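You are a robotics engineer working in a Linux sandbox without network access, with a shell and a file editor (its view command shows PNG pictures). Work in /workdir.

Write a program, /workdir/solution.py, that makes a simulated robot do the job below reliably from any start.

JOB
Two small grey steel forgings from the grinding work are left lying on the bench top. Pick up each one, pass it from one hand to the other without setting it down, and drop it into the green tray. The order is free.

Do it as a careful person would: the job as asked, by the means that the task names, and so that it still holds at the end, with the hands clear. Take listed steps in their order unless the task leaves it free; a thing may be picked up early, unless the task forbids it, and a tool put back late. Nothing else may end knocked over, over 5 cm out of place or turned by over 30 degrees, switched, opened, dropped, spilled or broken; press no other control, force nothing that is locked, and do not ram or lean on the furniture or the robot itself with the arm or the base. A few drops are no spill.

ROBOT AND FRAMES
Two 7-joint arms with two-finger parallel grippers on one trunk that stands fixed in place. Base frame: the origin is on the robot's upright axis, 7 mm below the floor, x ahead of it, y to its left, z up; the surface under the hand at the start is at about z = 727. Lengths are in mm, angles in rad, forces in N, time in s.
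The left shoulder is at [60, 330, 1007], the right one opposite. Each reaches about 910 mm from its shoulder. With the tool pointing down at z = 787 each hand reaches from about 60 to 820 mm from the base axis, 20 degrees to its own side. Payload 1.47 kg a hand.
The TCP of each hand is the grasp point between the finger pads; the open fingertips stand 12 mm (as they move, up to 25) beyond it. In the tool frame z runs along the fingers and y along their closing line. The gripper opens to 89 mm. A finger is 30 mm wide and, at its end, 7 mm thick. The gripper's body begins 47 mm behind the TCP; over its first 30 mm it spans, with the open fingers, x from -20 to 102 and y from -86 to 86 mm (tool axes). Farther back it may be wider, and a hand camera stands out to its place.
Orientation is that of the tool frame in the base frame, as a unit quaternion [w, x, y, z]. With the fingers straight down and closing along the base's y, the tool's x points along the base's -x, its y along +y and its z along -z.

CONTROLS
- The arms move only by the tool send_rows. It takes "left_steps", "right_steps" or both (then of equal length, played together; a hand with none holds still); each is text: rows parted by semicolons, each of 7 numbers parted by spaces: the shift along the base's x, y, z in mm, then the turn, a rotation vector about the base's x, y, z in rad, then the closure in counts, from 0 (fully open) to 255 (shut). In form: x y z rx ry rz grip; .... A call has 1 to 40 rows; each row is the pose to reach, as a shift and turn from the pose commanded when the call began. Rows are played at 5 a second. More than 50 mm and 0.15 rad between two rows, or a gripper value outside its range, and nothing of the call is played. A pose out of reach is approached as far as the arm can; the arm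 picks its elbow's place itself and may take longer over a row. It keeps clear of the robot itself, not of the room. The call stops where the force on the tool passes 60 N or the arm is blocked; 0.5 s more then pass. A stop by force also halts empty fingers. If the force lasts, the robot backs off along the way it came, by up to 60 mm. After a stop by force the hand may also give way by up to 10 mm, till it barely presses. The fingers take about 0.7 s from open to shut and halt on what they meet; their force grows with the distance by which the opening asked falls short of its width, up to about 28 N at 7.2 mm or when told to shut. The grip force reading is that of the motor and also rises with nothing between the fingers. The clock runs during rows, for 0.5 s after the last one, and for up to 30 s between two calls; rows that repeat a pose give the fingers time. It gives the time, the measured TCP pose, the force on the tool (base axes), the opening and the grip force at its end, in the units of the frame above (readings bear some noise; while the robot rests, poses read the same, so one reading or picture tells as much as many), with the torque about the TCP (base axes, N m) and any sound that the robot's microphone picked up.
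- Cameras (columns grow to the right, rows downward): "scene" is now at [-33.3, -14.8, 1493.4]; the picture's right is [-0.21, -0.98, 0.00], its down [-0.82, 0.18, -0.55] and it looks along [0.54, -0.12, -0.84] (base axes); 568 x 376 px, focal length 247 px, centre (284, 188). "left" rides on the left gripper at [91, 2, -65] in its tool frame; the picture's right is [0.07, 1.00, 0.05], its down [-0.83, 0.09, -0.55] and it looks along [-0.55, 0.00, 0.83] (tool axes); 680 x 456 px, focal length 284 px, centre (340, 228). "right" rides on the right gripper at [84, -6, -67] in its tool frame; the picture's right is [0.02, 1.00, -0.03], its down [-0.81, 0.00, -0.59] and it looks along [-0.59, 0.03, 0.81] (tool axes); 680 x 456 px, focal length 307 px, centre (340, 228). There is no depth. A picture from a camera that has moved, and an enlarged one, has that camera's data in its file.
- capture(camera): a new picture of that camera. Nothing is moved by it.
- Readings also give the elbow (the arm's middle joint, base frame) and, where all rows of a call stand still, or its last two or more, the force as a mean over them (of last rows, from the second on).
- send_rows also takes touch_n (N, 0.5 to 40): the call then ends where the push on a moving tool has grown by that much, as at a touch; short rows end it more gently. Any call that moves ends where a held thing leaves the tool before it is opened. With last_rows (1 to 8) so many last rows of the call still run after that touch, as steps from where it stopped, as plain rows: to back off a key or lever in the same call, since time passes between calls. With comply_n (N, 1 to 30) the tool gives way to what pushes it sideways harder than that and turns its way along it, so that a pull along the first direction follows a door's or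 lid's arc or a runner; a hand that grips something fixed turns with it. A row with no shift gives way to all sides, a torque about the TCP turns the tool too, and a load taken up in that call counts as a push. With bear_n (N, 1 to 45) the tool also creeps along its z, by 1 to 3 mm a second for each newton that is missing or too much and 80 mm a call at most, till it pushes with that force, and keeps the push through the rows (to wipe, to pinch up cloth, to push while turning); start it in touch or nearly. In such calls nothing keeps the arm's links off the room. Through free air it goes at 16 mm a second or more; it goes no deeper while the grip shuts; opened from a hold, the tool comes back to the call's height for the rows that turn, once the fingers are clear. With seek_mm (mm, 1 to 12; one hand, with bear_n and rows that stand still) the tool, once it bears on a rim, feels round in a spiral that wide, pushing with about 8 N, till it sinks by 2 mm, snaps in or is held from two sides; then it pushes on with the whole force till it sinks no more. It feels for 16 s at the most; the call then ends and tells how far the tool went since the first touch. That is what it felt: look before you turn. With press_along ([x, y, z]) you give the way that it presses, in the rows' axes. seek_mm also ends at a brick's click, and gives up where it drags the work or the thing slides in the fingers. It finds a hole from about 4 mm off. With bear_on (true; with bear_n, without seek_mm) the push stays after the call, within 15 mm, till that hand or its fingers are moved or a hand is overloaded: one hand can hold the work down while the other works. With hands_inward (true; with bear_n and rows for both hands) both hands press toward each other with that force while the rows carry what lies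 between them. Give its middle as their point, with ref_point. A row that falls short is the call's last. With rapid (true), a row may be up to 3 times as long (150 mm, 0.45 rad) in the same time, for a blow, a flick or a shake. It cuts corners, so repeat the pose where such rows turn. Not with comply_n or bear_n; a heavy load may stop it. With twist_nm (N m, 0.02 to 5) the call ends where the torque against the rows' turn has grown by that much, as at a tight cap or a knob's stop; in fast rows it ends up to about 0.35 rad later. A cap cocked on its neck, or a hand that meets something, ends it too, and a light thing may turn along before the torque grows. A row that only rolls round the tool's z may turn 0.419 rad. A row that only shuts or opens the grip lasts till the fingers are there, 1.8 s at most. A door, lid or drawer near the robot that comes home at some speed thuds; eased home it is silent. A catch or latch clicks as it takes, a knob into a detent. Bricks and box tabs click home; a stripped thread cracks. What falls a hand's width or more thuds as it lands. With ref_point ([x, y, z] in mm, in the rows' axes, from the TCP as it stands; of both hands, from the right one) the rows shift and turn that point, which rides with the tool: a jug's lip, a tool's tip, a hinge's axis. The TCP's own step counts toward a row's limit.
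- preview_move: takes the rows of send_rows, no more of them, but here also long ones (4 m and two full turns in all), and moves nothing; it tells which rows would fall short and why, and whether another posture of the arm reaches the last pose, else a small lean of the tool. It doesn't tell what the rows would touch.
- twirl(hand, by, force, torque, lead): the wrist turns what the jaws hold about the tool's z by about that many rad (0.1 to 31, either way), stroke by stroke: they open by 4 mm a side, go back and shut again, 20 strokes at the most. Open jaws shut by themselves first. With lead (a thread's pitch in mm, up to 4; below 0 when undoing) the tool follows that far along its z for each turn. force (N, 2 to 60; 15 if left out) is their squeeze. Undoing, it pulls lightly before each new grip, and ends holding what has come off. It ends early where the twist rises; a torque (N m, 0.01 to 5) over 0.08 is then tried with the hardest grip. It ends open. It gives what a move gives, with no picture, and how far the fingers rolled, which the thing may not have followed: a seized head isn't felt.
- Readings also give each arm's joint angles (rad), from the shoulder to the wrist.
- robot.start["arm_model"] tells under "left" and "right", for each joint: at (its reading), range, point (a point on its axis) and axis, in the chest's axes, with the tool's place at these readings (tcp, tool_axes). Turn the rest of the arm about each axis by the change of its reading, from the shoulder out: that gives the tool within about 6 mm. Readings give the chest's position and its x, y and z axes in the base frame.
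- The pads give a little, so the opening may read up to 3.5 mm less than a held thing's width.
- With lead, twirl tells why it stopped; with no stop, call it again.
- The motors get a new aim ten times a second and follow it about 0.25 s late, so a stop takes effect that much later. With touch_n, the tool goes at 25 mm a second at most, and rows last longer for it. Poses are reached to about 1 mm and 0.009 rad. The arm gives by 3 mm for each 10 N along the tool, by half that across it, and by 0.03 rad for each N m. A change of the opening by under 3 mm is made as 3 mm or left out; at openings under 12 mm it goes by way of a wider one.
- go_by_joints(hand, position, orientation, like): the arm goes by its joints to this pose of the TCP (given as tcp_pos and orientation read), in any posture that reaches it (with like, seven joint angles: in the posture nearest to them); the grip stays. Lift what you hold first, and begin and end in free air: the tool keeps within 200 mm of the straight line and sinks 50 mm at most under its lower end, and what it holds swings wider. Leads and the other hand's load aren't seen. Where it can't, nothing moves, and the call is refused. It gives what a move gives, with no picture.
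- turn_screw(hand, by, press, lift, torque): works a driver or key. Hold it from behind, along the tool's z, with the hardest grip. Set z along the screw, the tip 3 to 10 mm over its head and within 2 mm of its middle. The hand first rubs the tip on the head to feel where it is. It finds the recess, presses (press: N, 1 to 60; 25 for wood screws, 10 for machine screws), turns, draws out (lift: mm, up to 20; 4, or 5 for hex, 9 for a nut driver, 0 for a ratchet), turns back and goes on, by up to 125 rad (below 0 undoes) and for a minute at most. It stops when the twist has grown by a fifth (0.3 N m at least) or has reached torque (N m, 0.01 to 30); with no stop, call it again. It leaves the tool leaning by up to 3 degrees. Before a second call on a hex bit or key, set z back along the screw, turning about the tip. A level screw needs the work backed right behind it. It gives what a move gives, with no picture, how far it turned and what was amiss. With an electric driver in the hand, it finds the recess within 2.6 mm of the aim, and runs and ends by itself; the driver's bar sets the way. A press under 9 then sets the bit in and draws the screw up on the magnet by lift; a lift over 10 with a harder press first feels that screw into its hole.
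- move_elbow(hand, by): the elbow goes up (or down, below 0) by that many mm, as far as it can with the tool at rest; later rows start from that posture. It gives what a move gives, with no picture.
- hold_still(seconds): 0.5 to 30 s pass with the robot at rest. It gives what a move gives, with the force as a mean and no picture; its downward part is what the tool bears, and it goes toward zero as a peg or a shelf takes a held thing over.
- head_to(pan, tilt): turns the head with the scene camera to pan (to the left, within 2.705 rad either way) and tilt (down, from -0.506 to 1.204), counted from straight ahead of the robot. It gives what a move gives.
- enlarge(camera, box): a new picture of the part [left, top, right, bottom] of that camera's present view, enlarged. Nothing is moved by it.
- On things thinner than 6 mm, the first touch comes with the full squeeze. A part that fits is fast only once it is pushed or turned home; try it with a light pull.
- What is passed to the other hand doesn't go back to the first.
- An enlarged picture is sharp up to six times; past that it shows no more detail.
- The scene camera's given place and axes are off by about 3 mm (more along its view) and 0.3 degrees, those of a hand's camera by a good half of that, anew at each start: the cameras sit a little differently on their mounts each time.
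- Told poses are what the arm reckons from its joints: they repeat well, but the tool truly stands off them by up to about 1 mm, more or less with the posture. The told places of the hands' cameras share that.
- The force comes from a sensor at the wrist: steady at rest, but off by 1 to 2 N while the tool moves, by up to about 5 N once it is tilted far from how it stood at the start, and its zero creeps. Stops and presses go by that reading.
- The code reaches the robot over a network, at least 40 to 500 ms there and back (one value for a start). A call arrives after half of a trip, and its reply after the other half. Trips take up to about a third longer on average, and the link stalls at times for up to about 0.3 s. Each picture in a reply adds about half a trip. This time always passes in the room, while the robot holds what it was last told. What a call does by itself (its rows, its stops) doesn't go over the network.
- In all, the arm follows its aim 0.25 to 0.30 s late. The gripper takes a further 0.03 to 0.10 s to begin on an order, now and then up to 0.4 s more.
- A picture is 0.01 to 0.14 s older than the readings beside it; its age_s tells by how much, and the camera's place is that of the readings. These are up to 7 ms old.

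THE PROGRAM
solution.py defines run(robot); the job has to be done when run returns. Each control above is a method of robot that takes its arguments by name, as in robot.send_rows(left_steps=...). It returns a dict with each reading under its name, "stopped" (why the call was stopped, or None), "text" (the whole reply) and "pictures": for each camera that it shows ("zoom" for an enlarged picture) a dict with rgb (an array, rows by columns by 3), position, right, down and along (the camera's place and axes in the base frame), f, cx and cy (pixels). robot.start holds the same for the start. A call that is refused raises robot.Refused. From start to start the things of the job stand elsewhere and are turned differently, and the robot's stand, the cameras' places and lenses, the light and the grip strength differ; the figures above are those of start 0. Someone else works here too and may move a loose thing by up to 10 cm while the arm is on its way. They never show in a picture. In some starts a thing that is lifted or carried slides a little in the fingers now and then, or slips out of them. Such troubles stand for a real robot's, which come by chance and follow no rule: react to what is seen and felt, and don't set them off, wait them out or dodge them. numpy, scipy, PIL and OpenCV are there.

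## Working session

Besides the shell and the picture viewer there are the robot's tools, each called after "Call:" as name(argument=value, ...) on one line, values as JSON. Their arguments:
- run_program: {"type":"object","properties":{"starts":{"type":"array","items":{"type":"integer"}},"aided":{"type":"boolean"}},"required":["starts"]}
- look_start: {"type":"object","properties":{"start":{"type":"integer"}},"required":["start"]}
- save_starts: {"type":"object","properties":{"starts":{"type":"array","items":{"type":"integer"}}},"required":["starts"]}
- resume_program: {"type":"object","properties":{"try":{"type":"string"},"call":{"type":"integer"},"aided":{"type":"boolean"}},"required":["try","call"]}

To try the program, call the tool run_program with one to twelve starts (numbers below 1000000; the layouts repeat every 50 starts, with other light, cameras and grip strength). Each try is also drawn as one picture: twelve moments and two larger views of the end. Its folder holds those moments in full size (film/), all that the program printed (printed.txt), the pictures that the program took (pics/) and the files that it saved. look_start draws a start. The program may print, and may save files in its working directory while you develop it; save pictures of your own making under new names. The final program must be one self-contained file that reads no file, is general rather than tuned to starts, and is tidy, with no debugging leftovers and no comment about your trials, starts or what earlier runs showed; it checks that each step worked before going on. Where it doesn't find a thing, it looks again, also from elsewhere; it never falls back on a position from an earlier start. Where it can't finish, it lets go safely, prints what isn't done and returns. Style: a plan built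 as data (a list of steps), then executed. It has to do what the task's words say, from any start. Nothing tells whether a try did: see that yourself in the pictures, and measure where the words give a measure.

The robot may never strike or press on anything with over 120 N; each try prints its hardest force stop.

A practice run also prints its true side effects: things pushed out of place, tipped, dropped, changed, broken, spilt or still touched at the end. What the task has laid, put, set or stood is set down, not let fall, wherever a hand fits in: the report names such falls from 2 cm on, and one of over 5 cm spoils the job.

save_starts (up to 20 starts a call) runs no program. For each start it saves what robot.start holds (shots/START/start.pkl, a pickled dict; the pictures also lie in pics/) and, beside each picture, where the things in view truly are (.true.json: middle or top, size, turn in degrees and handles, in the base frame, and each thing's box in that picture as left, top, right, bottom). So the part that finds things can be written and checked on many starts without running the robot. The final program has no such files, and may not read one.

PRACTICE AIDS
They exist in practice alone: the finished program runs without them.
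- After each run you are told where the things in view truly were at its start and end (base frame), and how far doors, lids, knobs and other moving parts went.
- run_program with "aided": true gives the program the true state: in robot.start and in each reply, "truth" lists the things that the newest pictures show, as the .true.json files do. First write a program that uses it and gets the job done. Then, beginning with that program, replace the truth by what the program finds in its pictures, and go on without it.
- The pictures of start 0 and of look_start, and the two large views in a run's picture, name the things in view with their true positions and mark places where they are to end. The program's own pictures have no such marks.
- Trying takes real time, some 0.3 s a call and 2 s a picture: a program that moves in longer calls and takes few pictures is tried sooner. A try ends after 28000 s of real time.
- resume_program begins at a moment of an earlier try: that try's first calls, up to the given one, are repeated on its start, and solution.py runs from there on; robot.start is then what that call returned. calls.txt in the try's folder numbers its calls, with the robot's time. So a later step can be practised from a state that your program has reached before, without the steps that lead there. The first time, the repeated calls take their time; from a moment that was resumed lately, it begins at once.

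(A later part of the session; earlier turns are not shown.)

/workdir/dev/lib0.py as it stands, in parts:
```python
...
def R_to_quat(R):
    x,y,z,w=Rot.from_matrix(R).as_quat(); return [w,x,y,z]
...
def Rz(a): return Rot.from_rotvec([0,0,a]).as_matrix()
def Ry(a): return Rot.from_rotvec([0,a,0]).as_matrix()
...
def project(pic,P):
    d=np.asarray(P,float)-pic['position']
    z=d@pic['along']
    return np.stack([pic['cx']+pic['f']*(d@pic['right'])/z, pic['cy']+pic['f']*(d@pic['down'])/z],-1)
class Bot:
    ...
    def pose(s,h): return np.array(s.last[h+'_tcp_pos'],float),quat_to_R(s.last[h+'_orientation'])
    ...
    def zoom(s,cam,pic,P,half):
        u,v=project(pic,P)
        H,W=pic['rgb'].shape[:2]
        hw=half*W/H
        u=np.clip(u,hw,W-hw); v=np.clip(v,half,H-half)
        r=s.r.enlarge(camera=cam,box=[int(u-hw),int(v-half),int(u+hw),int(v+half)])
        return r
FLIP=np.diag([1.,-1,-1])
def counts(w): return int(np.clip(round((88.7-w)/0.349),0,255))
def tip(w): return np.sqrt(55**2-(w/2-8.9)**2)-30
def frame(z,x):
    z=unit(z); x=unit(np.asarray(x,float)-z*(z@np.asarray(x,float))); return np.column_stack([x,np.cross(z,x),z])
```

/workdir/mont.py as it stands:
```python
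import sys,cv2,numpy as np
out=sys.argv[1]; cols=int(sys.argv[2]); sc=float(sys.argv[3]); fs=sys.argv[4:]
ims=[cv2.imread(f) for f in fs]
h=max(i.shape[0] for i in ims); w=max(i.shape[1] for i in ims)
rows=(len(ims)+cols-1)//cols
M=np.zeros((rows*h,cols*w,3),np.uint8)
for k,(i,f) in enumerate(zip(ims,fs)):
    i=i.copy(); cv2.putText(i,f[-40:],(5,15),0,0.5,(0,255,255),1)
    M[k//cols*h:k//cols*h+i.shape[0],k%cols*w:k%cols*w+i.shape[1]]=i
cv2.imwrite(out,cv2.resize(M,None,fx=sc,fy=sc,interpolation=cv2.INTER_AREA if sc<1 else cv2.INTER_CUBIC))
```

View /tmp/m.png

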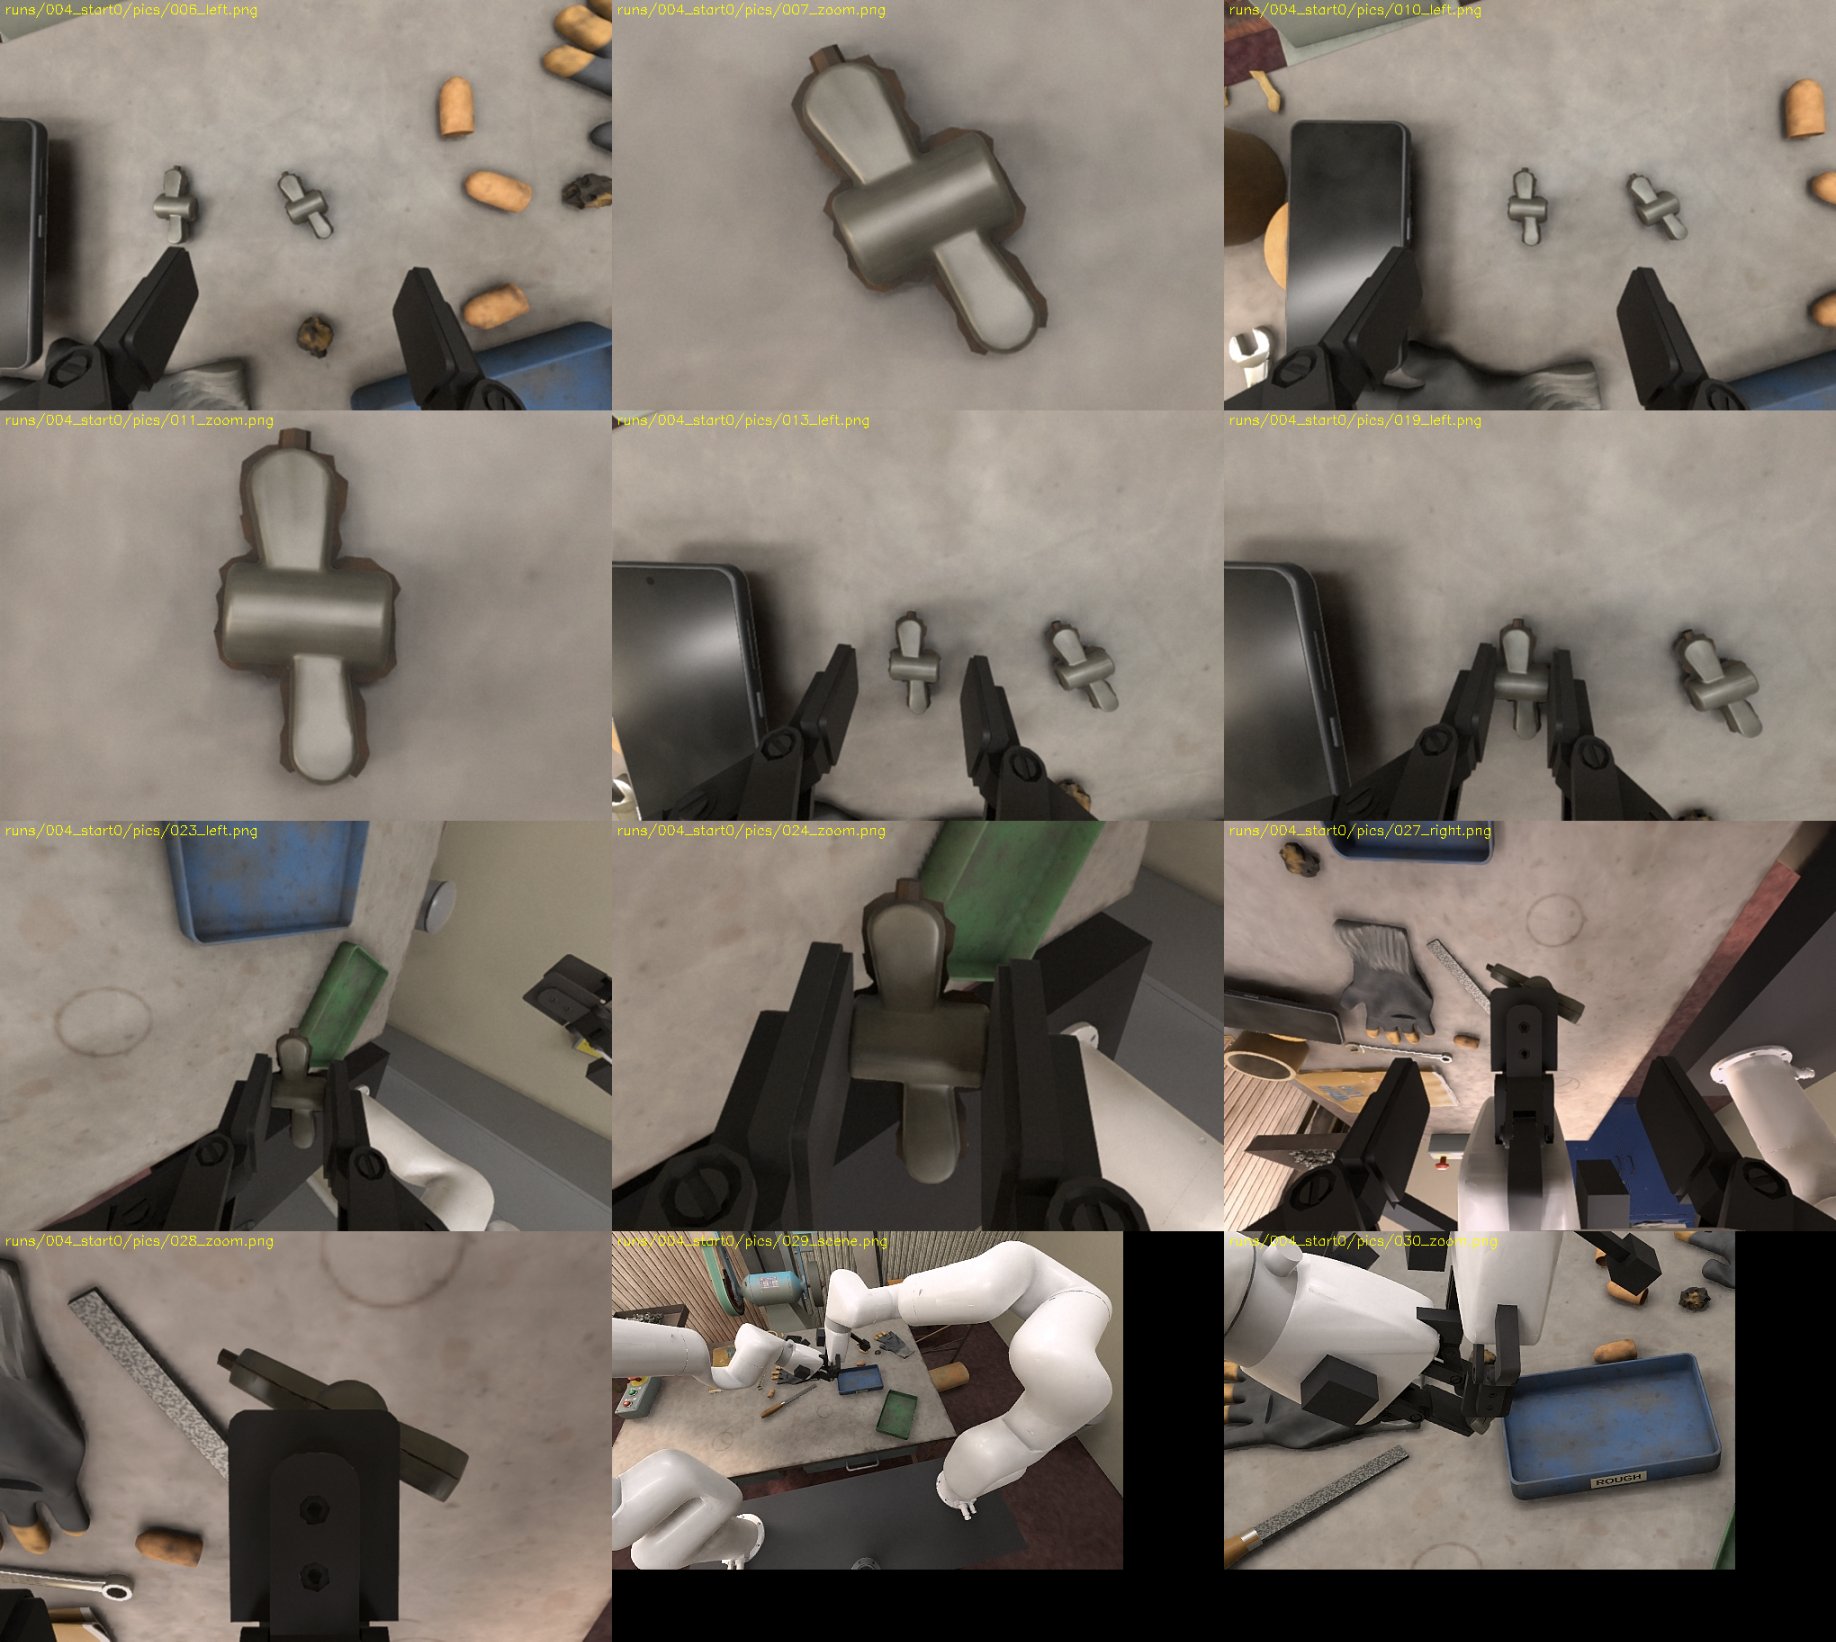

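```bash
cd /workdir && cat > dev/util.py <<'E'
import json,cv2,numpy as np
def load(path):
    path=path.replace('.png','')
    d=json.load(open(path+'.json'))
    for k in ('position','right','down','along'): d[k]=np.array(d[k])
    d['rgb']=cv2.imread(path+'.png')[:,:,::-1].copy()
    return d
E
cat > /tmp/a.py <<'E'
import sys; sys.path.insert(0,'dev')
from lib0 import *; from util import *
def rect(pic,o,ex,ey,hx=32,hy=20,s=14):
    u,v=np.meshgrid(np.arange(-hx*s,hx*s)/s,-np.arange(-hy*s,hy*s)/s)
    P=o+u[...,None]*ex+v[...,None]*ey
    m=project(pic,P).astype(np.float32)
    im=cv2.remap(pic['rgb'],m[...,0]-.5,m[...,1]-.5,cv2.INTER_CUBIC)[:,:,::-1].copy()
    im=(255*(im/255.)**0.7).astype(np.uint8)
    ov=im.copy()
    for x in range(-30,31,5):
        cv2.line(ov,((x+hx)*s,0),((x+hx)*s,2*hy*s),(0,255,255) if x else (0,0,255),1); cv2.putText(im,str(x),((x+hx)*s,12),0,0.4,(0,0,0))
    for y in range(-15,16,5):
        cv2.line(ov,(0,(hy-y)*s),(2*hx*s,(hy-y)*s),(0,255,255) if y else (0,0,255),1); cv2.putText(im,str(y),(0,(hy-y)*s),0,0.4,(0,0,0))
    return cv2.addWeighted(im,.7,ov,.3,0)
d='runs/004_start0/pics/'
R=Rz(np.radians(-22)); a=rect(load(d+'011_zoom'),np.array([794,59,734.5]),R[:,0],R[:,1])
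R=Rz(np.radians(7)); b=rect(load(d+'007_zoom'),np.array([765,-30,734.5]),R[:,0],R[:,1])
s=.5**.5; RA=frame([0,-s,-s],[1,0,0]); p=np.array([479.5,13,909.9])
c=rect(load(d+'028_zoom'),p+RA@[0,0,20],RA[:,0],RA[:,2])
print(RA[:,1])
e=rect(load(d+'028_zoom'),p+RA@[0,16,20],RA[:,0],RA[:,2])
cv2.imwrite('/tmp/m.png',np.vstack([np.hstack([a,b]),np.hstack([c,e])]))
E
python3 /tmp/a.py
```

```text
[ 0.         -0.70710678  0.70710678]
```

View /tmp/m.png

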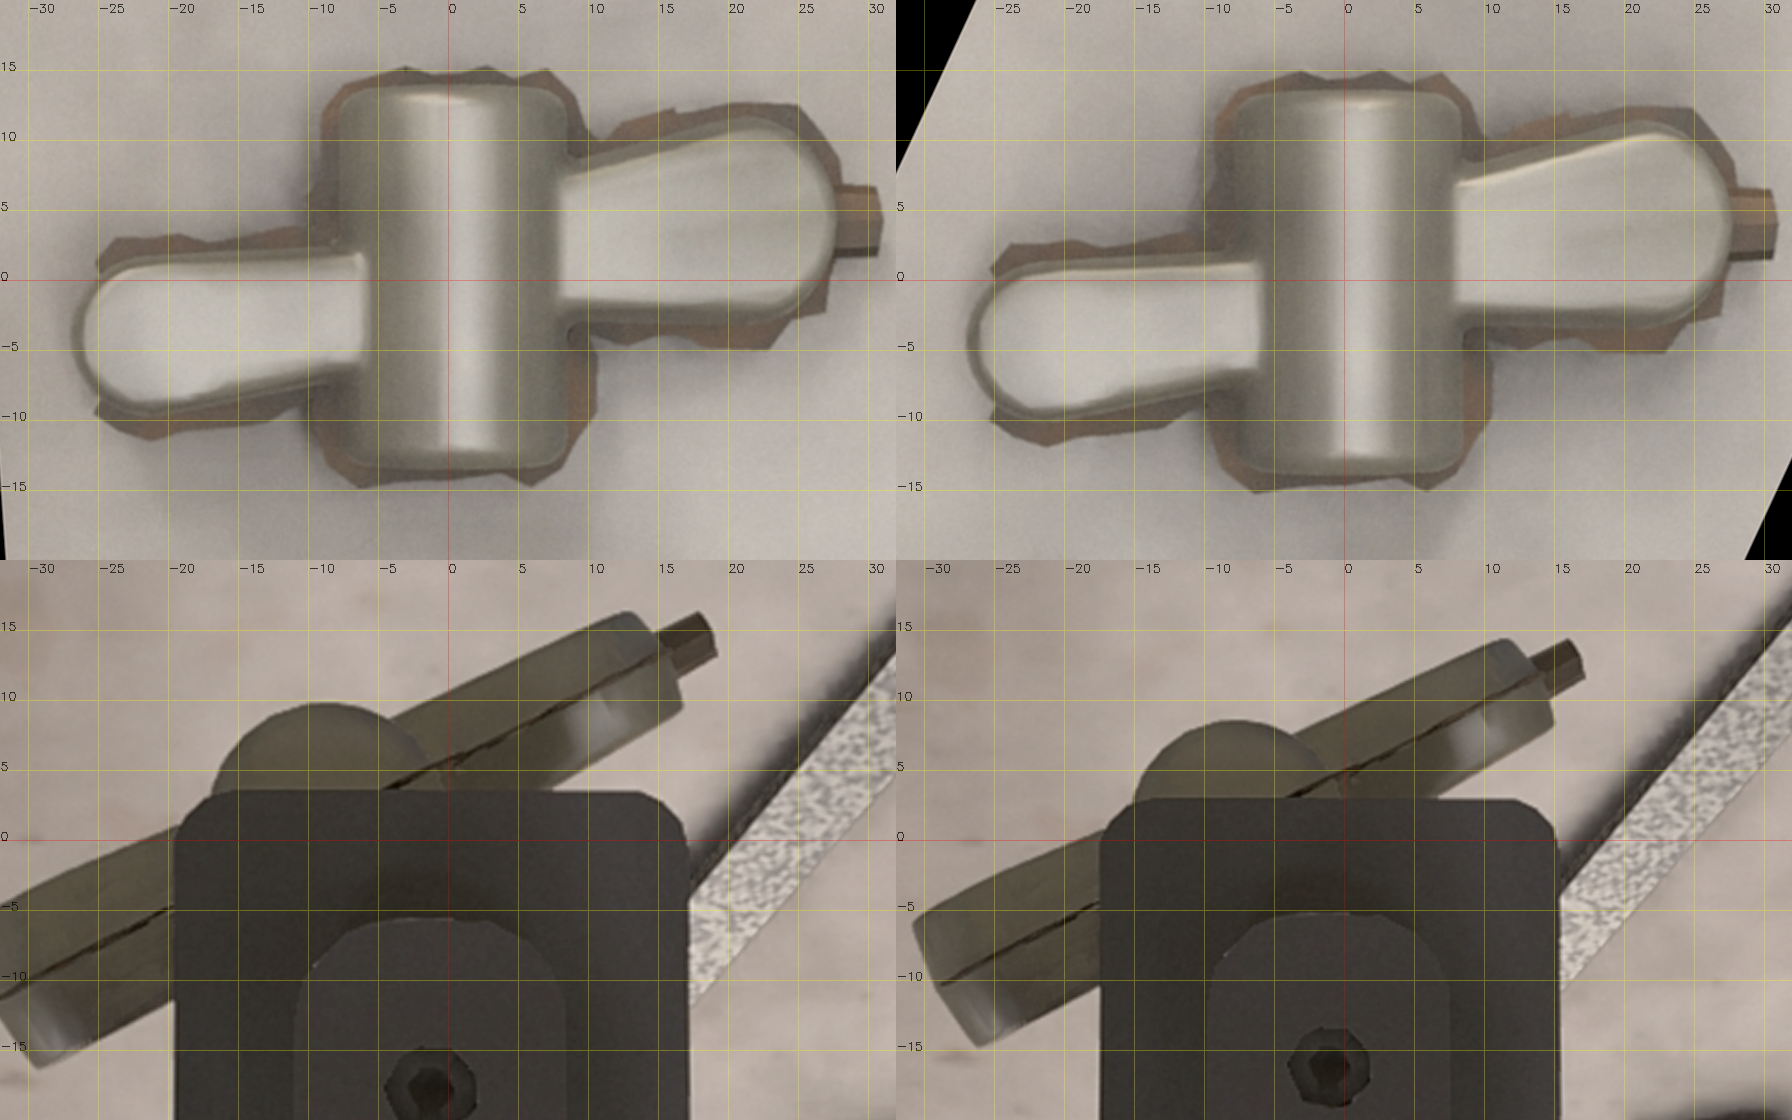

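```bash
cd /workdir && cat >> dev/lib0.py <<'E'
class Bot2(Bot):
    def __init__(s,robot):
        super().__init__(robot); s.cmd={h:s.pose(h) for h in ('left','right')}
    def joints(s,h,p,R,like):
        s.last=s.r.go_by_joints(hand=h,position=list(map(float,p)),orientation=R_to_quat(R),like=like); s.cmd[h]=(np.array(p,float),R)
    def move(s,goals,step=40,turn=0.12,tag='',**kw):
        n=1; D={}
        for h,(p,R,g) in goals.items():
            p0,R0=s.cmd[h]
            p=p0 if p is None else np.asarray(p,float); R=R0 if R is None else R
            d=p-p0; w=Rot.from_matrix(R@R0.T).as_rotvec()
            if g is not None: s.grip[h]=g
            s.cmd[h]=(p,R)
            D[h]=(d,w); n=max(n,int(np.ceil(np.linalg.norm(d)/step)),int(np.ceil(np.linalg.norm(w)/turn)))
        a={h+'_steps':'; '.join(' '.join('%.4f'%v for v in np.r_[d*k/n,w*k/n])+' %d'%s.grip[h] for k in range(1,n+1)) for h,(d,w) in D.items()}
        r=s.last=s.r.send_rows(**a,**kw)
        for h in goals:
            p1,R1=s.pose(h); p,R=s.cmd[h]
            print(r['time'],tag,h,np.round(p1-p,1),round(Rot.from_matrix(R@R1.T).magnitude(),3),(r['stopped'] or '')[:90],'w',r['left_gripper_width'],r['right_gripper_width'],'F',r['left_force'],r['right_force'],[k for k in r if k not in s.r.start])
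            if r['stopped'] or np.linalg.norm(p1-p)>3: s.cmd[h]=(p1,R1)
        for t in r.get('truth',[]):
            if 'forging' in t['name']:
                for h in ('left','right'):
                    p1,R1=s.pose(h); l=R1.T@(np.array(t['centre'])-p1)
                    if np.linalg.norm(l)<50: print('       in',h,np.round(l,1),t['yaw'],t['tilt'])
        return r
E
cat dev/lib0.py > solution.py; cat >> solution.py <<'E'
def run(robot):
    b=Bot2(robot)
    SG={'left':1,'right':-1}
    for h,sg in SG.items():
        b.joints(h,[480,300*sg,950],Ry(-0.3)@FLIP,[0.03,-0.35,0.06,2.5,0,0.67,0.08])
    robot.head_to(pan=0,tilt=0.9)
    T=robot.capture(camera='scene')['truth']
    F=[t for t in T if 'forging' in t['name']]
    tray=[t for t in T if 'green tray' in t['name']][0]; zt=tray['foot_top_z'][0]
    for k,f in enumerate(F):
        c=np.array(f['centre'])
        A,B=('left','right') if c[1]>0 else ('right','left'); sg=SG[A]
        R=Rz(-0.4*sg)@Ry(-0.6)@FLIP
        b.move({A:(c+[0,0,190]-R@[88,0,-67],R,0),B:([480,-300*sg,950],Ry(-0.3)@FLIP,0)},tag='look')
        r=robot.capture(camera=A)
        f=min([t for t in r['truth'] if 'forging' in t['name']],key=lambda t:np.linalg.norm(t['centre']-c)); print('moved by',f['centre']-c,f); c=np.array(f['centre'])
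        dist=np.linalg.norm(c[:2]-[60,330*sg]); az=np.arctan2(c[1]-330*sg,c[0]-60)
        yaw=(np.radians(f['yaw'])-az+np.pi/2)%np.pi-np.pi/2+az; t=max(0.1,np.arcsin((dist-700)/270/np.cos(yaw-az)))
        print('tilt',t)
        R=Rz(yaw)@Ry(-t)@FLIP
        X=Rz(yaw)[:,0]
        e=5.0; d=(6.5-e*np.sin(t))/np.cos(t)
        corner=np.r_[c[:2],zt]-(e*np.cos(t)-d*np.sin(t))*X
        w=45
        b.move({A:(corner+[0,0,20]-R@[-15,0,tip(w)],R,counts(w))},tag='above')
        r=b.move({A:(corner+[0,0,1.0]-R@[-15,0,tip(26)],R,None)},step=8,tag='down')
        r=b.move({A:(None,None,255)},tag='close')
        p,R=b.cmd[A]
        r=b.move({A:(p+[-20,0,80],R,None)},tag='lift')
        s=0.5**.5
        H=np.array([430,0,zt+140])
        RA=frame([0,-s*sg,-s],[0,sg,0])
        RB=frame(RA[:,0],[1,0,0])
        boss=np.array([e-15,0,25-d])
        b.move({A:(H-RA@boss,RA,None),B:(H-RB@[0,0,25+60],RB,counts(55))},tag='meet')
        r=robot.capture(camera=A)
        r=robot.capture(camera=B)
        b.move({B:(H-RB@[0,0,25+e+3],RB,None)},step=15,tag='approach')
        r=robot.capture(camera=B)
        b.move({B:(None,None,255)},tag='closeB')
        r=robot.capture(camera=B)
        b.move({A:(None,None,counts(55))},tag='openA')
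        b.move({A:(H-RA@(boss+[-30,0,70]),RA,None)},tag='backA')
        ty=np.radians(tray['yaw']); P=np.array(tray['centre'])+Rz(ty)[:,0]*(35 if k else -35); P[2]=zt+3
        dist=np.linalg.norm(P[:2]-[60,-330*sg]); az=np.arctan2(P[1]+330*sg,P[0]-60)
        R=Rz(az)@Ry(-np.clip((dist-350)/400,0,0.7))@FLIP
        b.move({A:([480,300*sg,950],Ry(-0.3)@FLIP,0),B:(P+[0,0,70]-R@[0,0,60],R,None)},tag='totray')
        r=robot.capture(camera=B)
        b.move({B:(P+[0,0,8]-R@[0,0,60],R,None)},tag='lower',step=25)
        b.move({B:(None,None,counts(40))},tag='release')
        b.move({B:(P+[0,0,120]-R@[0,0,60],R,None)},tag='up')
E
```

```text
(no output)
```

Call:
run_program(starts=[0], aided=true)

```text
start 0: the program ran to its end; ended at 70 s after 44 calls; force stops 0; side effects: none; picture: runs/005_start0/film.png
truly, at the start (base frame, mm): rocker forging middle [794.0, 59.0, 734.0], turned -22.0 degrees; green tray for ground parts middle [365.0, -224.0, 741.0], turned -31.0 degrees; rocker forging middle [765.0, -30.0, 734.0], turned 7.0 degrees; flat file middle [522.0, 187.0, 734.0], turned -62.0 degrees; blue tray for rough parts middle [563.0, -110.0, 741.0], turned -91.0 degrees; taped finger guard middle [571.0, 260.0, 735.0], turned -21.0 degrees; left work glove middle [651.0, 159.0, 733.0]; taped finger guard middle [655.0, -135.0, 735.0], turned 97.0 degrees; blackened wad of tape middle [712.0, -228.0, 736.0], turned -91.0 degrees; blackened wad of tape middle [673.0, -6.0, 735.0], turned -100.0 degrees; right work glove middle [752.0, -317.0, 733.0]; taped finger guard middle [735.0, -163.0, 735.0], turned 53.0 degrees; spanner middle [690.0, 298.0, 731.0], turned -11.0 degrees; mobile phone middle [808.0, 175.0, 755.0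], turned -109.0 degrees; taped finger guard middle [800.0, -155.0, 735.0], turned -16.0 degrees; right bench drawer middle [392.0, -60.0, 617.0], slid to 0.0 (shut 0.0, open 280.0)
truly, at the end (base frame, mm): rocker forging middle [338.0, -181.0, 738.0], turned -90.0 degrees; green tray for ground parts middle [365.0, -224.0, 741.0], turned -31.0 degrees; rocker forging middle [360.0, -229.0, 738.0], turned -40.0 degrees; blue tray for rough parts middle [563.0, -110.0, 741.0], turned -91.0 degrees; right bench drawer middle [392.0, -60.0, 617.0], slid to 0.0 (shut 0.0, open 280.0); taped finger guard middle [655.0, -135.0, 735.0], turned 97.0 degrees; blackened wad of tape middle [712.0, -228.0, 736.0], turned -91.0 degrees; right work glove middle [752.0, -317.0, 733.0]; taped finger guard middle [735.0, -163.0, 735.0], turned 53.0 degrees; taped finger guard middle [800.0, -155.0, 735.0], turned -16.0 degrees
truly, parts that move: right bench drawer slides from 0 (shut) to 280 (open) mm: 0 at the start, 0 to 0 on the way, 0 at the end; left bench drawer slides from 0 (shut) to 280 (open) mm: 0 at the start, 0 to 0 on the way, 0 at the end; phone side key slides from 0 (shut) to 1 (open) mm: -0 at the start, -0 to -0 on the way, -0 at the end
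-0.4  0.5 -0.5] 0.003  w 88.7 26.0 F [0.0, -0.2, -0.3] [-0.5, 0.2, -0.6] ["right joints allow a turn about the tool's z of"]
       in right [-9.7  0.5 19.6] 7.0 7
52.4 meet right [-0.1  0.  -0.8] 0.011  w 54.9 26.0 F [-0.2, -0.1, -0.6] [-0.1, 3.2, -0.9] ["left joints allow a turn about the tool's z of", "right joints allow a turn about the tool's z of"]
52.4 meet left [-0.2 -0.  -0.5] 0.006  w 54.9 26.0 F [-0.2, -0.1, -0.6] [-0.1, 3.2, -0.9] ["left joints allow a turn about the tool's z of", "right joints allow a turn about the tool's z of"]
       in right [-9.2 -0.3 19. ] -91.0 67
54.2 approach left [ 0.1  0.4 -0.5] 0.007  w 54.9 26.0 F [0.1, 0.0, -0.1] [-0.2, 3.3, -1.0] ["left joints allow a turn about the tool's z of"]
       in left [-0.1  0.8 34.3] -90.0 67
       in right [-9.1  0.1 18.8] -90.0 67
55.6 closeB left [-0.8 -3.   2.4] 0.011  w 15.2 26.0 F [-1.6, -4.6, 4.5] [1.8, 7.3, -5.6] ['left_mean force', 'right_mean force', "left joints allow a turn about the tool's z of"]
       in left [ 0.7 -7.2 34.7] -91.0 66
       in right [-9.4 -0.7 19.3] -91.0 66
58.8 openA right [-0.7  2.7 -4. ] 0.004  w 11.2 55.2 F [-0.2, -0.1, -0.4] [-0.2, 3.4, 0.0] ['left_mean force', 'right_mean force', "right joints allow a turn about the tool's z of"]
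       in left [-0.2  0.4 36.5] -91.0 44
       in right [-7.4 -0.8 15.6] -91.0 44
60.1 backA right [ 0.4 -2.1  3.8] 0.003  w 11.2 55.2 F [0.3, -0.2, 0.1] [0.2, 3.2, -0.5] ["right joints allow a turn about the tool's z of"]
       in left [-0.1  0.4 36.3] -91.0 44
64.7 totray right [0.4 0.4 0.4] 0.004  w 11.2 88.7 F [0.0, -0.4, -0.2] [-0.6, -0.2, 0.3] ["left joints allow a turn about the tool's z of", "right joints allow a turn about the tool's z of"]
64.7 totray left [ 2.4  4.8 -2.4] 0.014  w 11.2 88.7 F [0.0, -0.4, -0.2] [-0.6, -0.2, 0.3] ["left joints allow a turn about the tool's z of", "right joints allow a turn about the tool's z of"]
       in left [-0.1  0.4 35.8] -62.0 89
67.0 lower left [-1.8 -0.8 -0.5] 0.004  w 11.2 88.7 F [-0.2, -0.2, -0.5] [-0.7, -0.3, 0.2] ["left joints allow a turn about the tool's z of"]
       in left [-39.9   9.1  16.5] -158.0 78
       in left [ 0.8  0.6 35.3] -62.0 89
68.0 release left [-1.7 -0.9 -0.4] 0.004  w 40.0 88.7 F [0.2, -0.4, -0.5] [-0.7, -0.3, 0.2] ['left_mean force', 'right_mean force', "left joints allow a turn about the tool's z of"]
70.0 up left [-0.9 -1.1 -0.2] 0.01  w 40.0 88.7 F [-0.2, -0.4, -0.2] [-0.7, -0.2, 0.3] ["left joints allow a turn about the tool's z of"]
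```

```bash
cd /workdir && sed 's/\["left joints.*//; s/\["right joints.*//; s/\[.left_mean.*//' runs/005_start0/printed.txt | head -50; python3 mont.py /tmp/m.png 3 0.9 $(ls runs/005_start0/pics/*.png | tail -12)
```

```text
11.9 look left [-0.5 -0.3  0.3] 0.004  w 88.7 88.7 F [0.0, -0.5, -0.3] [-0.2, -0.1, 0.2] 
11.9 look right [-0.1 -0.1  0.1] 0.003  w 88.7 88.7 F [0.0, -0.5, -0.3] [-0.2, -0.1, 0.2] 
moved by [0. 0. 0.] {'name': 'rocker forging', 'centre': [794.0, 59.0, 734.0], 'size': [53.0, 26.0, 15.0], 'yaw': -22.0, 'tilt': 7, 'foot_top_z': [723.0, 745.0]}
tilt 0.3103974107101521
14.1 above left [ 0.9 -0.9  1.3] 0.002  w 45.3 88.7 F [-0.3, 0.0, -0.1] [-0.6, -0.2, 0.2] 
       in left [-17.5  -0.5  37.6] -22.0 7
16.2 down left [-0.3 -0.2 -0.6] 0.002  w 45.3 88.7 F [-0.5, -0.2, -0.2] [-0.7, -0.1, 0.0] 
       in left [-9.8 -0.3 19.5] -22.0 7
17.2 close left [-0.3 -0.2 -0.5] 0.002  w 26.0 88.7 F [-0.5, -0.2, -0.1] [-0.6, -0.2, 0.2] 
       in left [-9.5  0.7 19.8] -22.0 7
18.6 lift left [-0.2  0.6 -0. ] 0.003  w 26.0 88.7 F [-0.6, -0.5, -0.2] [-0.4, 0.0, 0.2] 
       in left [-9.5  0.5 19.2] -22.0 7
23.7 meet left [ 0.1 -0.8  0.5] 0.005  w 26.0 54.9 F [-0.2, -0.1, -1.1] [0.1, 3.2, -0.4] 
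23.7 meet right [-0.2  0.  -0.2] 0.002  w 26.0 54.9 F [-0.2, -0.1, -1.1] [0.1, 3.2, -0.4] 
       in left [-7.7 -1.  21. ] 89.0 70
25.5 approach right [ 0.6  0.3 -0.4] 0.002  w 26.0 54.9 F [-0.1, -0.3, -1.2] [-0.1, 3.2, -0.4] 
       in left [-8.  -0.  21.1] 90.0 70
       in right [-0.6  1.3 33.9] 90.0 70
26.9 closeB right [-0.6  3.3  2.6] 0.006  w 26.0 16.4 F [1.7, -4.1, -5.7] [-2.1, 7.2, 4.5] 
       in left [-7.7 -0.2 20. ] 90.0 70
       in right [-0.4  7.7 34.6] 90.0 70
29.2 openA left [-0.7 -2.9 -3. ] 0.024  w 55.2 11.2 F [-0.3, 0.0, -0.3] [-0.4, 2.9, -0.2] 
       in left [-5.5 -0.2 16.2] 90.0 45
       in right [-0.9  0.5 37.8] 90.0 45
30.4 backA left [0.5 2.2 3.3] 0.025  w 55.2 11.2 F [-0.3, -0.6, -0.6] [0.1, 2.9, -0.2] 
       in right [-0.9  0.7 37.6] 90.0 45
35.0 totray left [ 0.1  0.5 -0.7] 0.007  w 88.7 11.2 F [-0.1, -0.2, 0.1] [-0.1, 0.0, -0.1] 
35.0 totray right [ 0.6 -3.8 -2.8] 0.009  w 88.7 11.2 F [-0.1, -0.2, 0.1] [-0.1, 0.0, -0.1] 
       in right [-0.7  0.1 37.2] 27.0 90
36.4 lower right [-0.3  0.9 -0.1] 0.004  w 88.7 11.2 F [-0.1, 0.2, 0.0] [0.2, -0.2, 0.0] 
       in right [-1.   0.4 36.9] -49.0 90
37.7 release right [-0.4  0.9  0. ] 0.004  w 88.7 40.3 F [-0.1, -0.1, 0.2] [0.0, -0.1, 0.1] 
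38.9 up right [-0.2  0.7  0. ] 0.003  w 88.7 40.3 F [-0.2, -0.3, -0.3] [0.0, 0.0, 0.1] 
41.9 look right [-0.7  0.4 -0. ] 0.007  w 88.7 88.7 F [-0.4, -0.2, -0.2] [-1.1, 0.6, 0.2] 
41.9 look left [ 0.5  0.7 -0.6] 0.006  w 88.7 88.7 F [-0.4, -0.2, -0.2] [-1.1, 0.6, 0.2] 
moved by [0. 0. 0.] {'name': 'rocker forging', 'centre': [765.0, -30.0, 734.0], 'size': [53.0, 26.0, 15.0], 'yaw': 7.0, 'tilt': 7, 'foot_top_z': [723.0, 745.0]}
tilt 0.2578864370226464
43.7 above right [-0.1  0.6 -0.6] 0.004  w 88.7 45.3 F [-0.4, -0.1, -0.1] [-0.7, -0.1, 0.3] 
       in right [-14.7   0.5  36.2] 7.0 7
45.1 down right [-0.2  0.4 -0.1] 0.003  w 88.7 45.3 F [-0.2, 0.1, -0.2] [-0.6, -0.1, -0.1] 
       in right [-10.    0.4  19.9] 7.0 7
46.4 close right [-0.2  0.5 -0.2] 0.003  w 88.7 26.0 F [-0.2, 0.1, -0.3] [-0.8, 0.4, 0.1] 
       in right [-10.    0.5  19.8] 7.0 7
48.4 lift right [-0.4  0.5 -0.5] 0.003  w 88.7 26.0 F [0.0, -0.2, -0.3] [-0.5, 0.2, -0.6] 
       in right [-9.7  0.5 19.6] 7.0 7
52.4 meet right [-0.1  0.  -0.8] 0.011  w 54.9 26.0 F [-0.2, -0.1, -0.6] [-0.1, 3.2, -0.9] 
52.4 meet left [-0.2 -0.  -0.5] 0.006  w 54.9 26.0 F [-0.2, -0.1, -0.6] [-0.1, 3.2, -0.9] 
       in right [-9.2 -0.3 19. ] -91.0 67
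54.2 approach left [ 0.1  0.4 -0.5] 0.007  w 54.9 26.0 F [0.1, 0.0, -0.1] [-0.2, 3.3, -1.0] 
       in left [-0.1  0.8 34.3] -90.0 67
```

View /tmp/m.png

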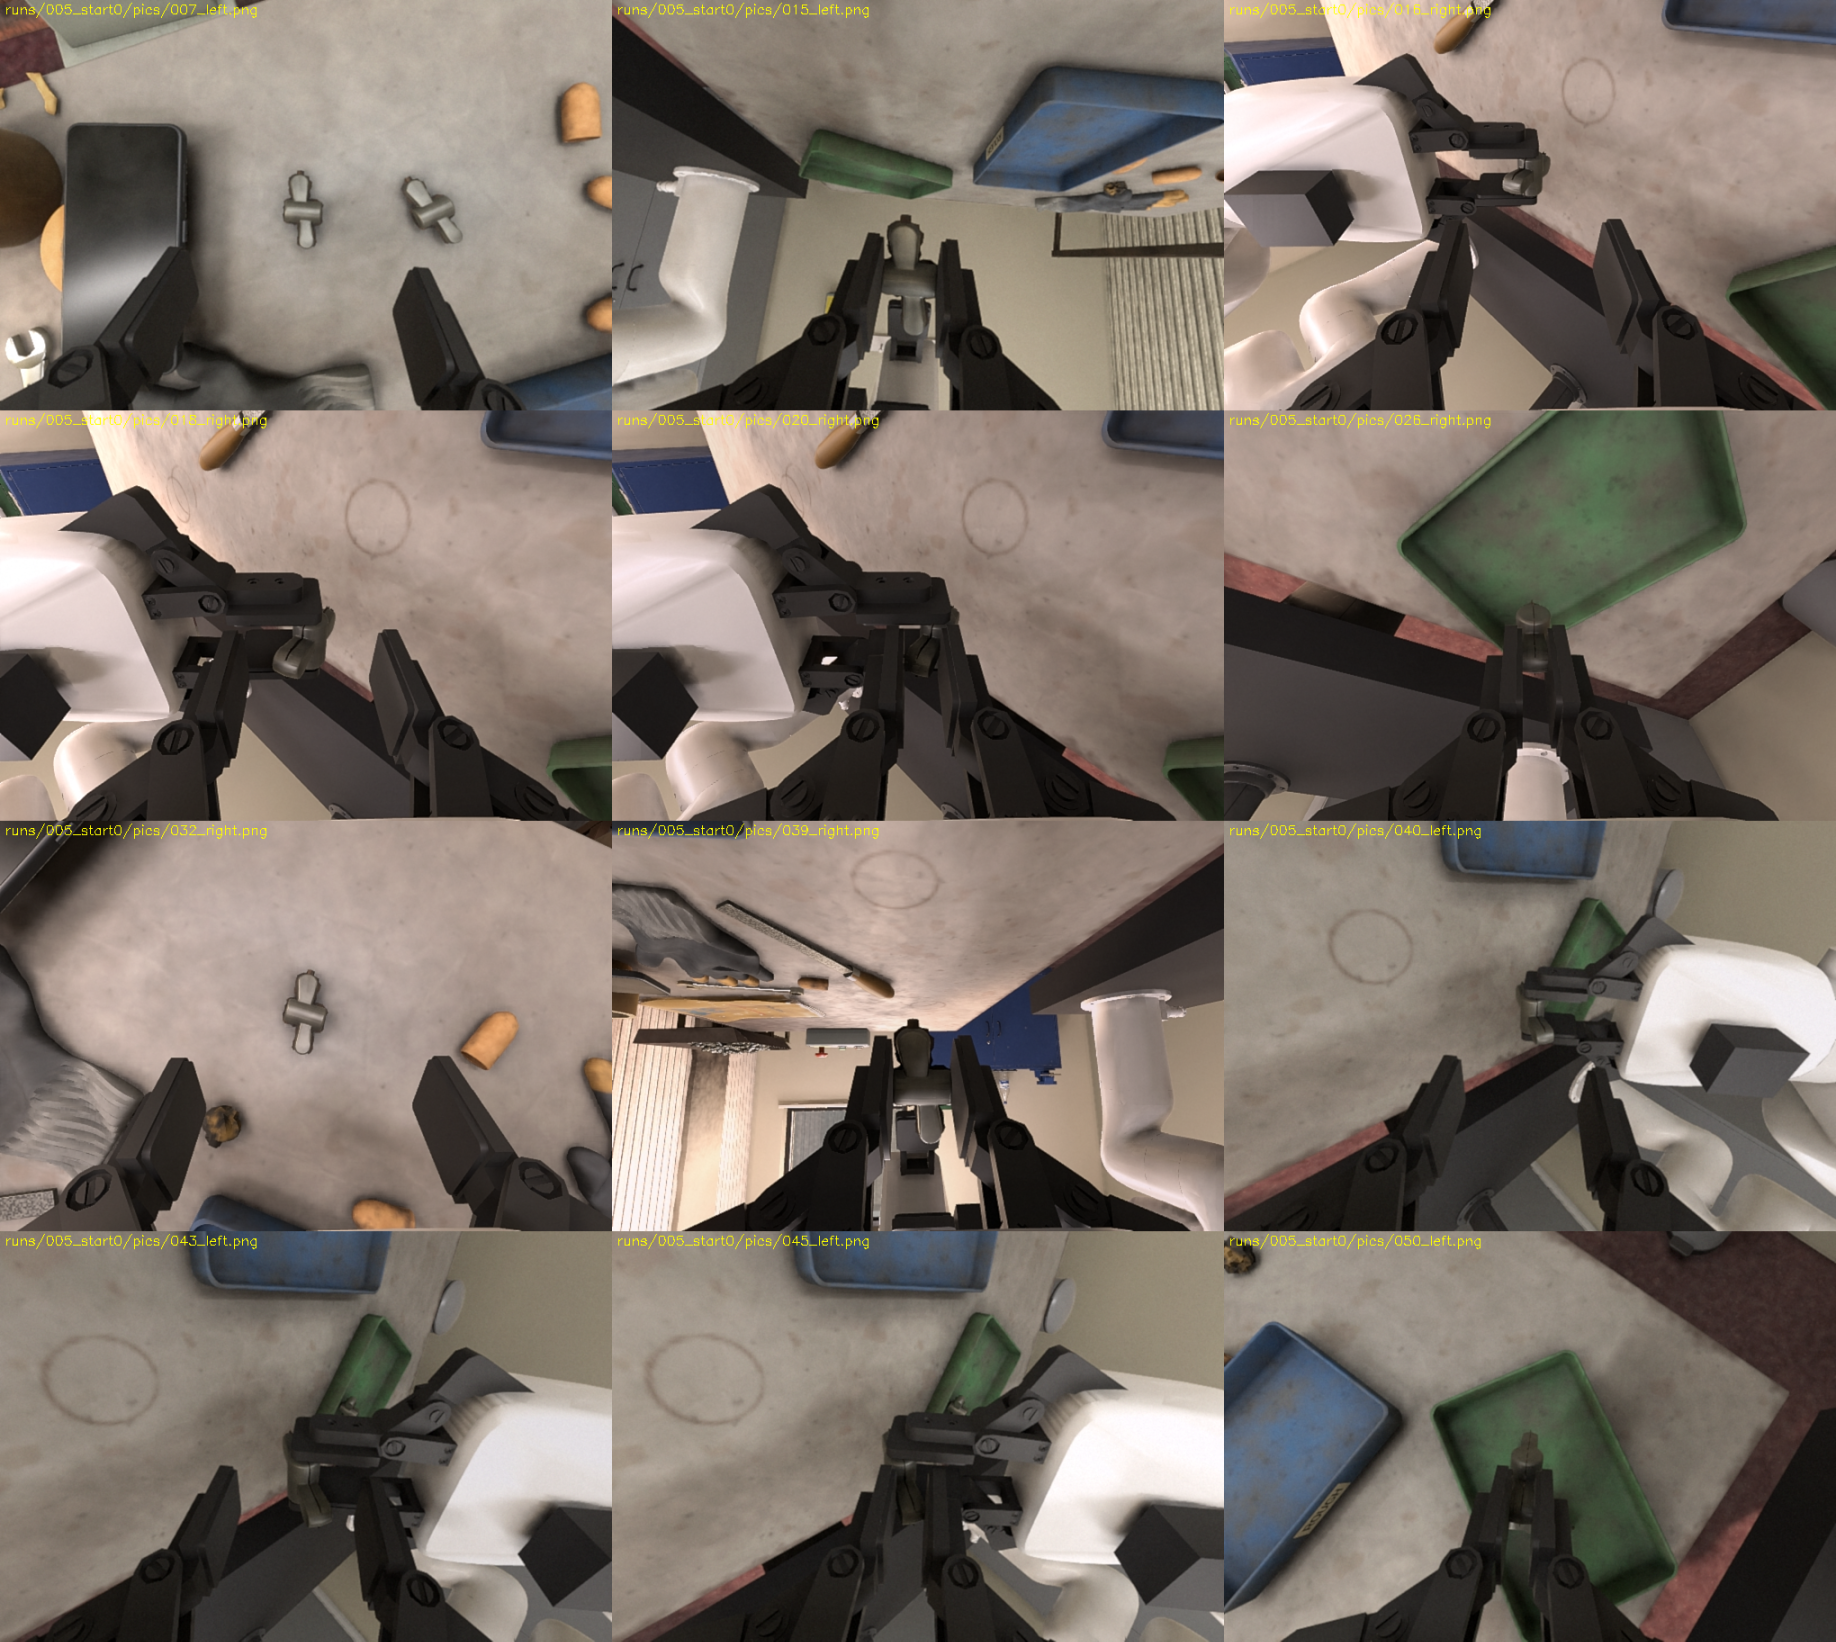

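```bash
cd /workdir && python3 - <<'E'
s=open('dev/lib0.py').read()
s=s.replace(",[k for k in r if k not in s.r.start])",",[(k,r[k]) for k in r if k not in s.r.start and 'allow' not in k and 'mean' not in k])")
s=s.replace("""        for t in r.get('truth',[]):
            if 'forging' in t['name']:""","""        print('       T',[(t['name'][:5],t['centre'],t.get('yaw'),t.get('tilt')) for t in r.get('truth',[]) if 'forging' in t['name'] or 'green tray' in t['name']])
        for t in r.get('truth',[]):
            if 'forging' in t['name']:""")
s+='''
import json,builtins
_log=open('log.txt','w') if __name__!='lib0' else None
if _log:
    def print(*a): builtins.print(*a,file=_log,flush=True)
'''
open('dev/lib0.py','w').write(s)
E
cat dev/lib0.py > solution.py; cat >> solution.py <<'E'
def run(robot):
    b=Bot2(robot)
    SG={'left':1,'right':-1}
    PARK={h:([430,430*sg,960],Rz(0.25*sg)@Ry(-0.3)@FLIP,0) for h,sg in SG.items()}
    for h,sg in SG.items():
        b.joints(h,*PARK[h][:2],[-0.25,-0.35,0.0,2.5,0,0.67,0.0])
    robot.head_to(pan=0,tilt=0.9)
    r=robot.capture(camera='scene'); T=r['truth']; sc=r['pictures']['scene']
    json.dump(T,open('truth0.json','w'))
    for P in ([770,220,725],[770,-200,725]): b.zoom('scene',sc,P,sc['f']*0.16)
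    b.zoom('scene',sc,[430,-20,725],sc['f']*0.35)
    F=[t for t in T if 'forging' in t['name']]
    tray=[t for t in T if 'green tray' in t['name']][0]; zt=tray['foot_top_z'][0]
    for k,f in enumerate(F):
        c=np.array(f['centre'])
        A,B=('left','right') if c[1]>0 else ('right','left'); sg=SG[A]
        R=Rz(-0.4*sg)@Ry(-0.6)@FLIP
        b.move({A:(c+[0,0,190]-R@[88,0,-67],R,0),B:PARK[B]},tag='look')
        r=robot.capture(camera=A)
        f=min([t for t in r['truth'] if 'forging' in t['name']],key=lambda t:np.linalg.norm(t['centre']-c)); print('moved by',f['centre']-c,f); c=np.array(f['centre'])
        dist=np.linalg.norm(c[:2]-[60,330*sg]); az=np.arctan2(c[1]-330*sg,c[0]-60)
        yaw=(np.radians(f['yaw'])-az+np.pi/2)%np.pi-np.pi/2+az; t=max(0.1,np.arcsin(min(.8,(dist-700)/270/np.cos(yaw-az))))
        print('tilt',t)
        R=Rz(yaw)@Ry(-t)@FLIP
        X=Rz(yaw)[:,0]
        e=5.0; d=(6.5-e*np.sin(t))/np.cos(t)
        corner=np.r_[c[:2],zt]-(e*np.cos(t)-d*np.sin(t))*X
        w=45
        b.move({A:(corner+[0,0,20]-R@[-15,0,tip(w)],R,counts(w))},tag='above')
        r=robot.capture(camera=A)
        r=b.move({A:(corner+[0,0,1.0]-R@[-15,0,tip(26)],R,None)},step=8,tag='down')
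        r=b.move({A:(None,None,255)},tag='close')
        p,R=b.cmd[A]
        r=b.move({A:(p+[-20,0,80],R,None)},tag='lift')
        s=0.5**.5
        H=np.array([430,0,zt+130])
        RA=frame([0,-s*sg,-s],[0,sg,0])
        RB=frame(RA[:,0],[1,0,0])
        boss=np.array([e-15,0,25-d])
        HB=H-RA[:,2]*19*np.sin(t+0.12)
        b.move({A:(H-RA@boss,RA,None),B:(HB-RB@[0,0,25+60],RB,counts(55))},tag='meet')
        r=robot.capture(camera=A)
        r=robot.capture(camera=B)
        b.zoom('scene',sc,H,32)
        b.move({B:(HB-RB@[0,0,25+e+3],RB,None)},step=15,tag='approach')
        b.move({B:(None,None,255)},tag='closeB')
        b.move({A:(None,None,counts(55))},tag='openA')
        b.move({A:(H-RA@(boss+[-30,0,70]),RA,None)},tag='backA')
        ty=np.radians(tray['yaw']); P=np.array(tray['centre'])+Rz(ty)[:,0]*(45 if k else -45); P[2]=zt+3
        dist=np.linalg.norm(P[:2]-[60,-330*sg]); az=np.arctan2(P[1]+330*sg,P[0]-60)
        ty=(ty-az+np.pi/2)%np.pi-np.pi/2
        R=Rz(az)@Ry(-np.clip((dist-600)/400,0,0.7))@Rz(ty)@FLIP
        b.move({A:PARK[A],B:(P+[0,0,70]-R@[0,0,60],R,None)},tag='totray')
        r=robot.capture(camera=B)
        b.move({B:(P+[0,0,8]-R@[0,0,60],R,None)},tag='lower',step=25)
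        b.move({B:(None,None,counts(40))},tag='release')
        b.move({B:(P+[0,0,120]-R@[0,0,60],R,None)},tag='up')
        r=robot.capture(camera=B)
E
```

```text
(no output)
```

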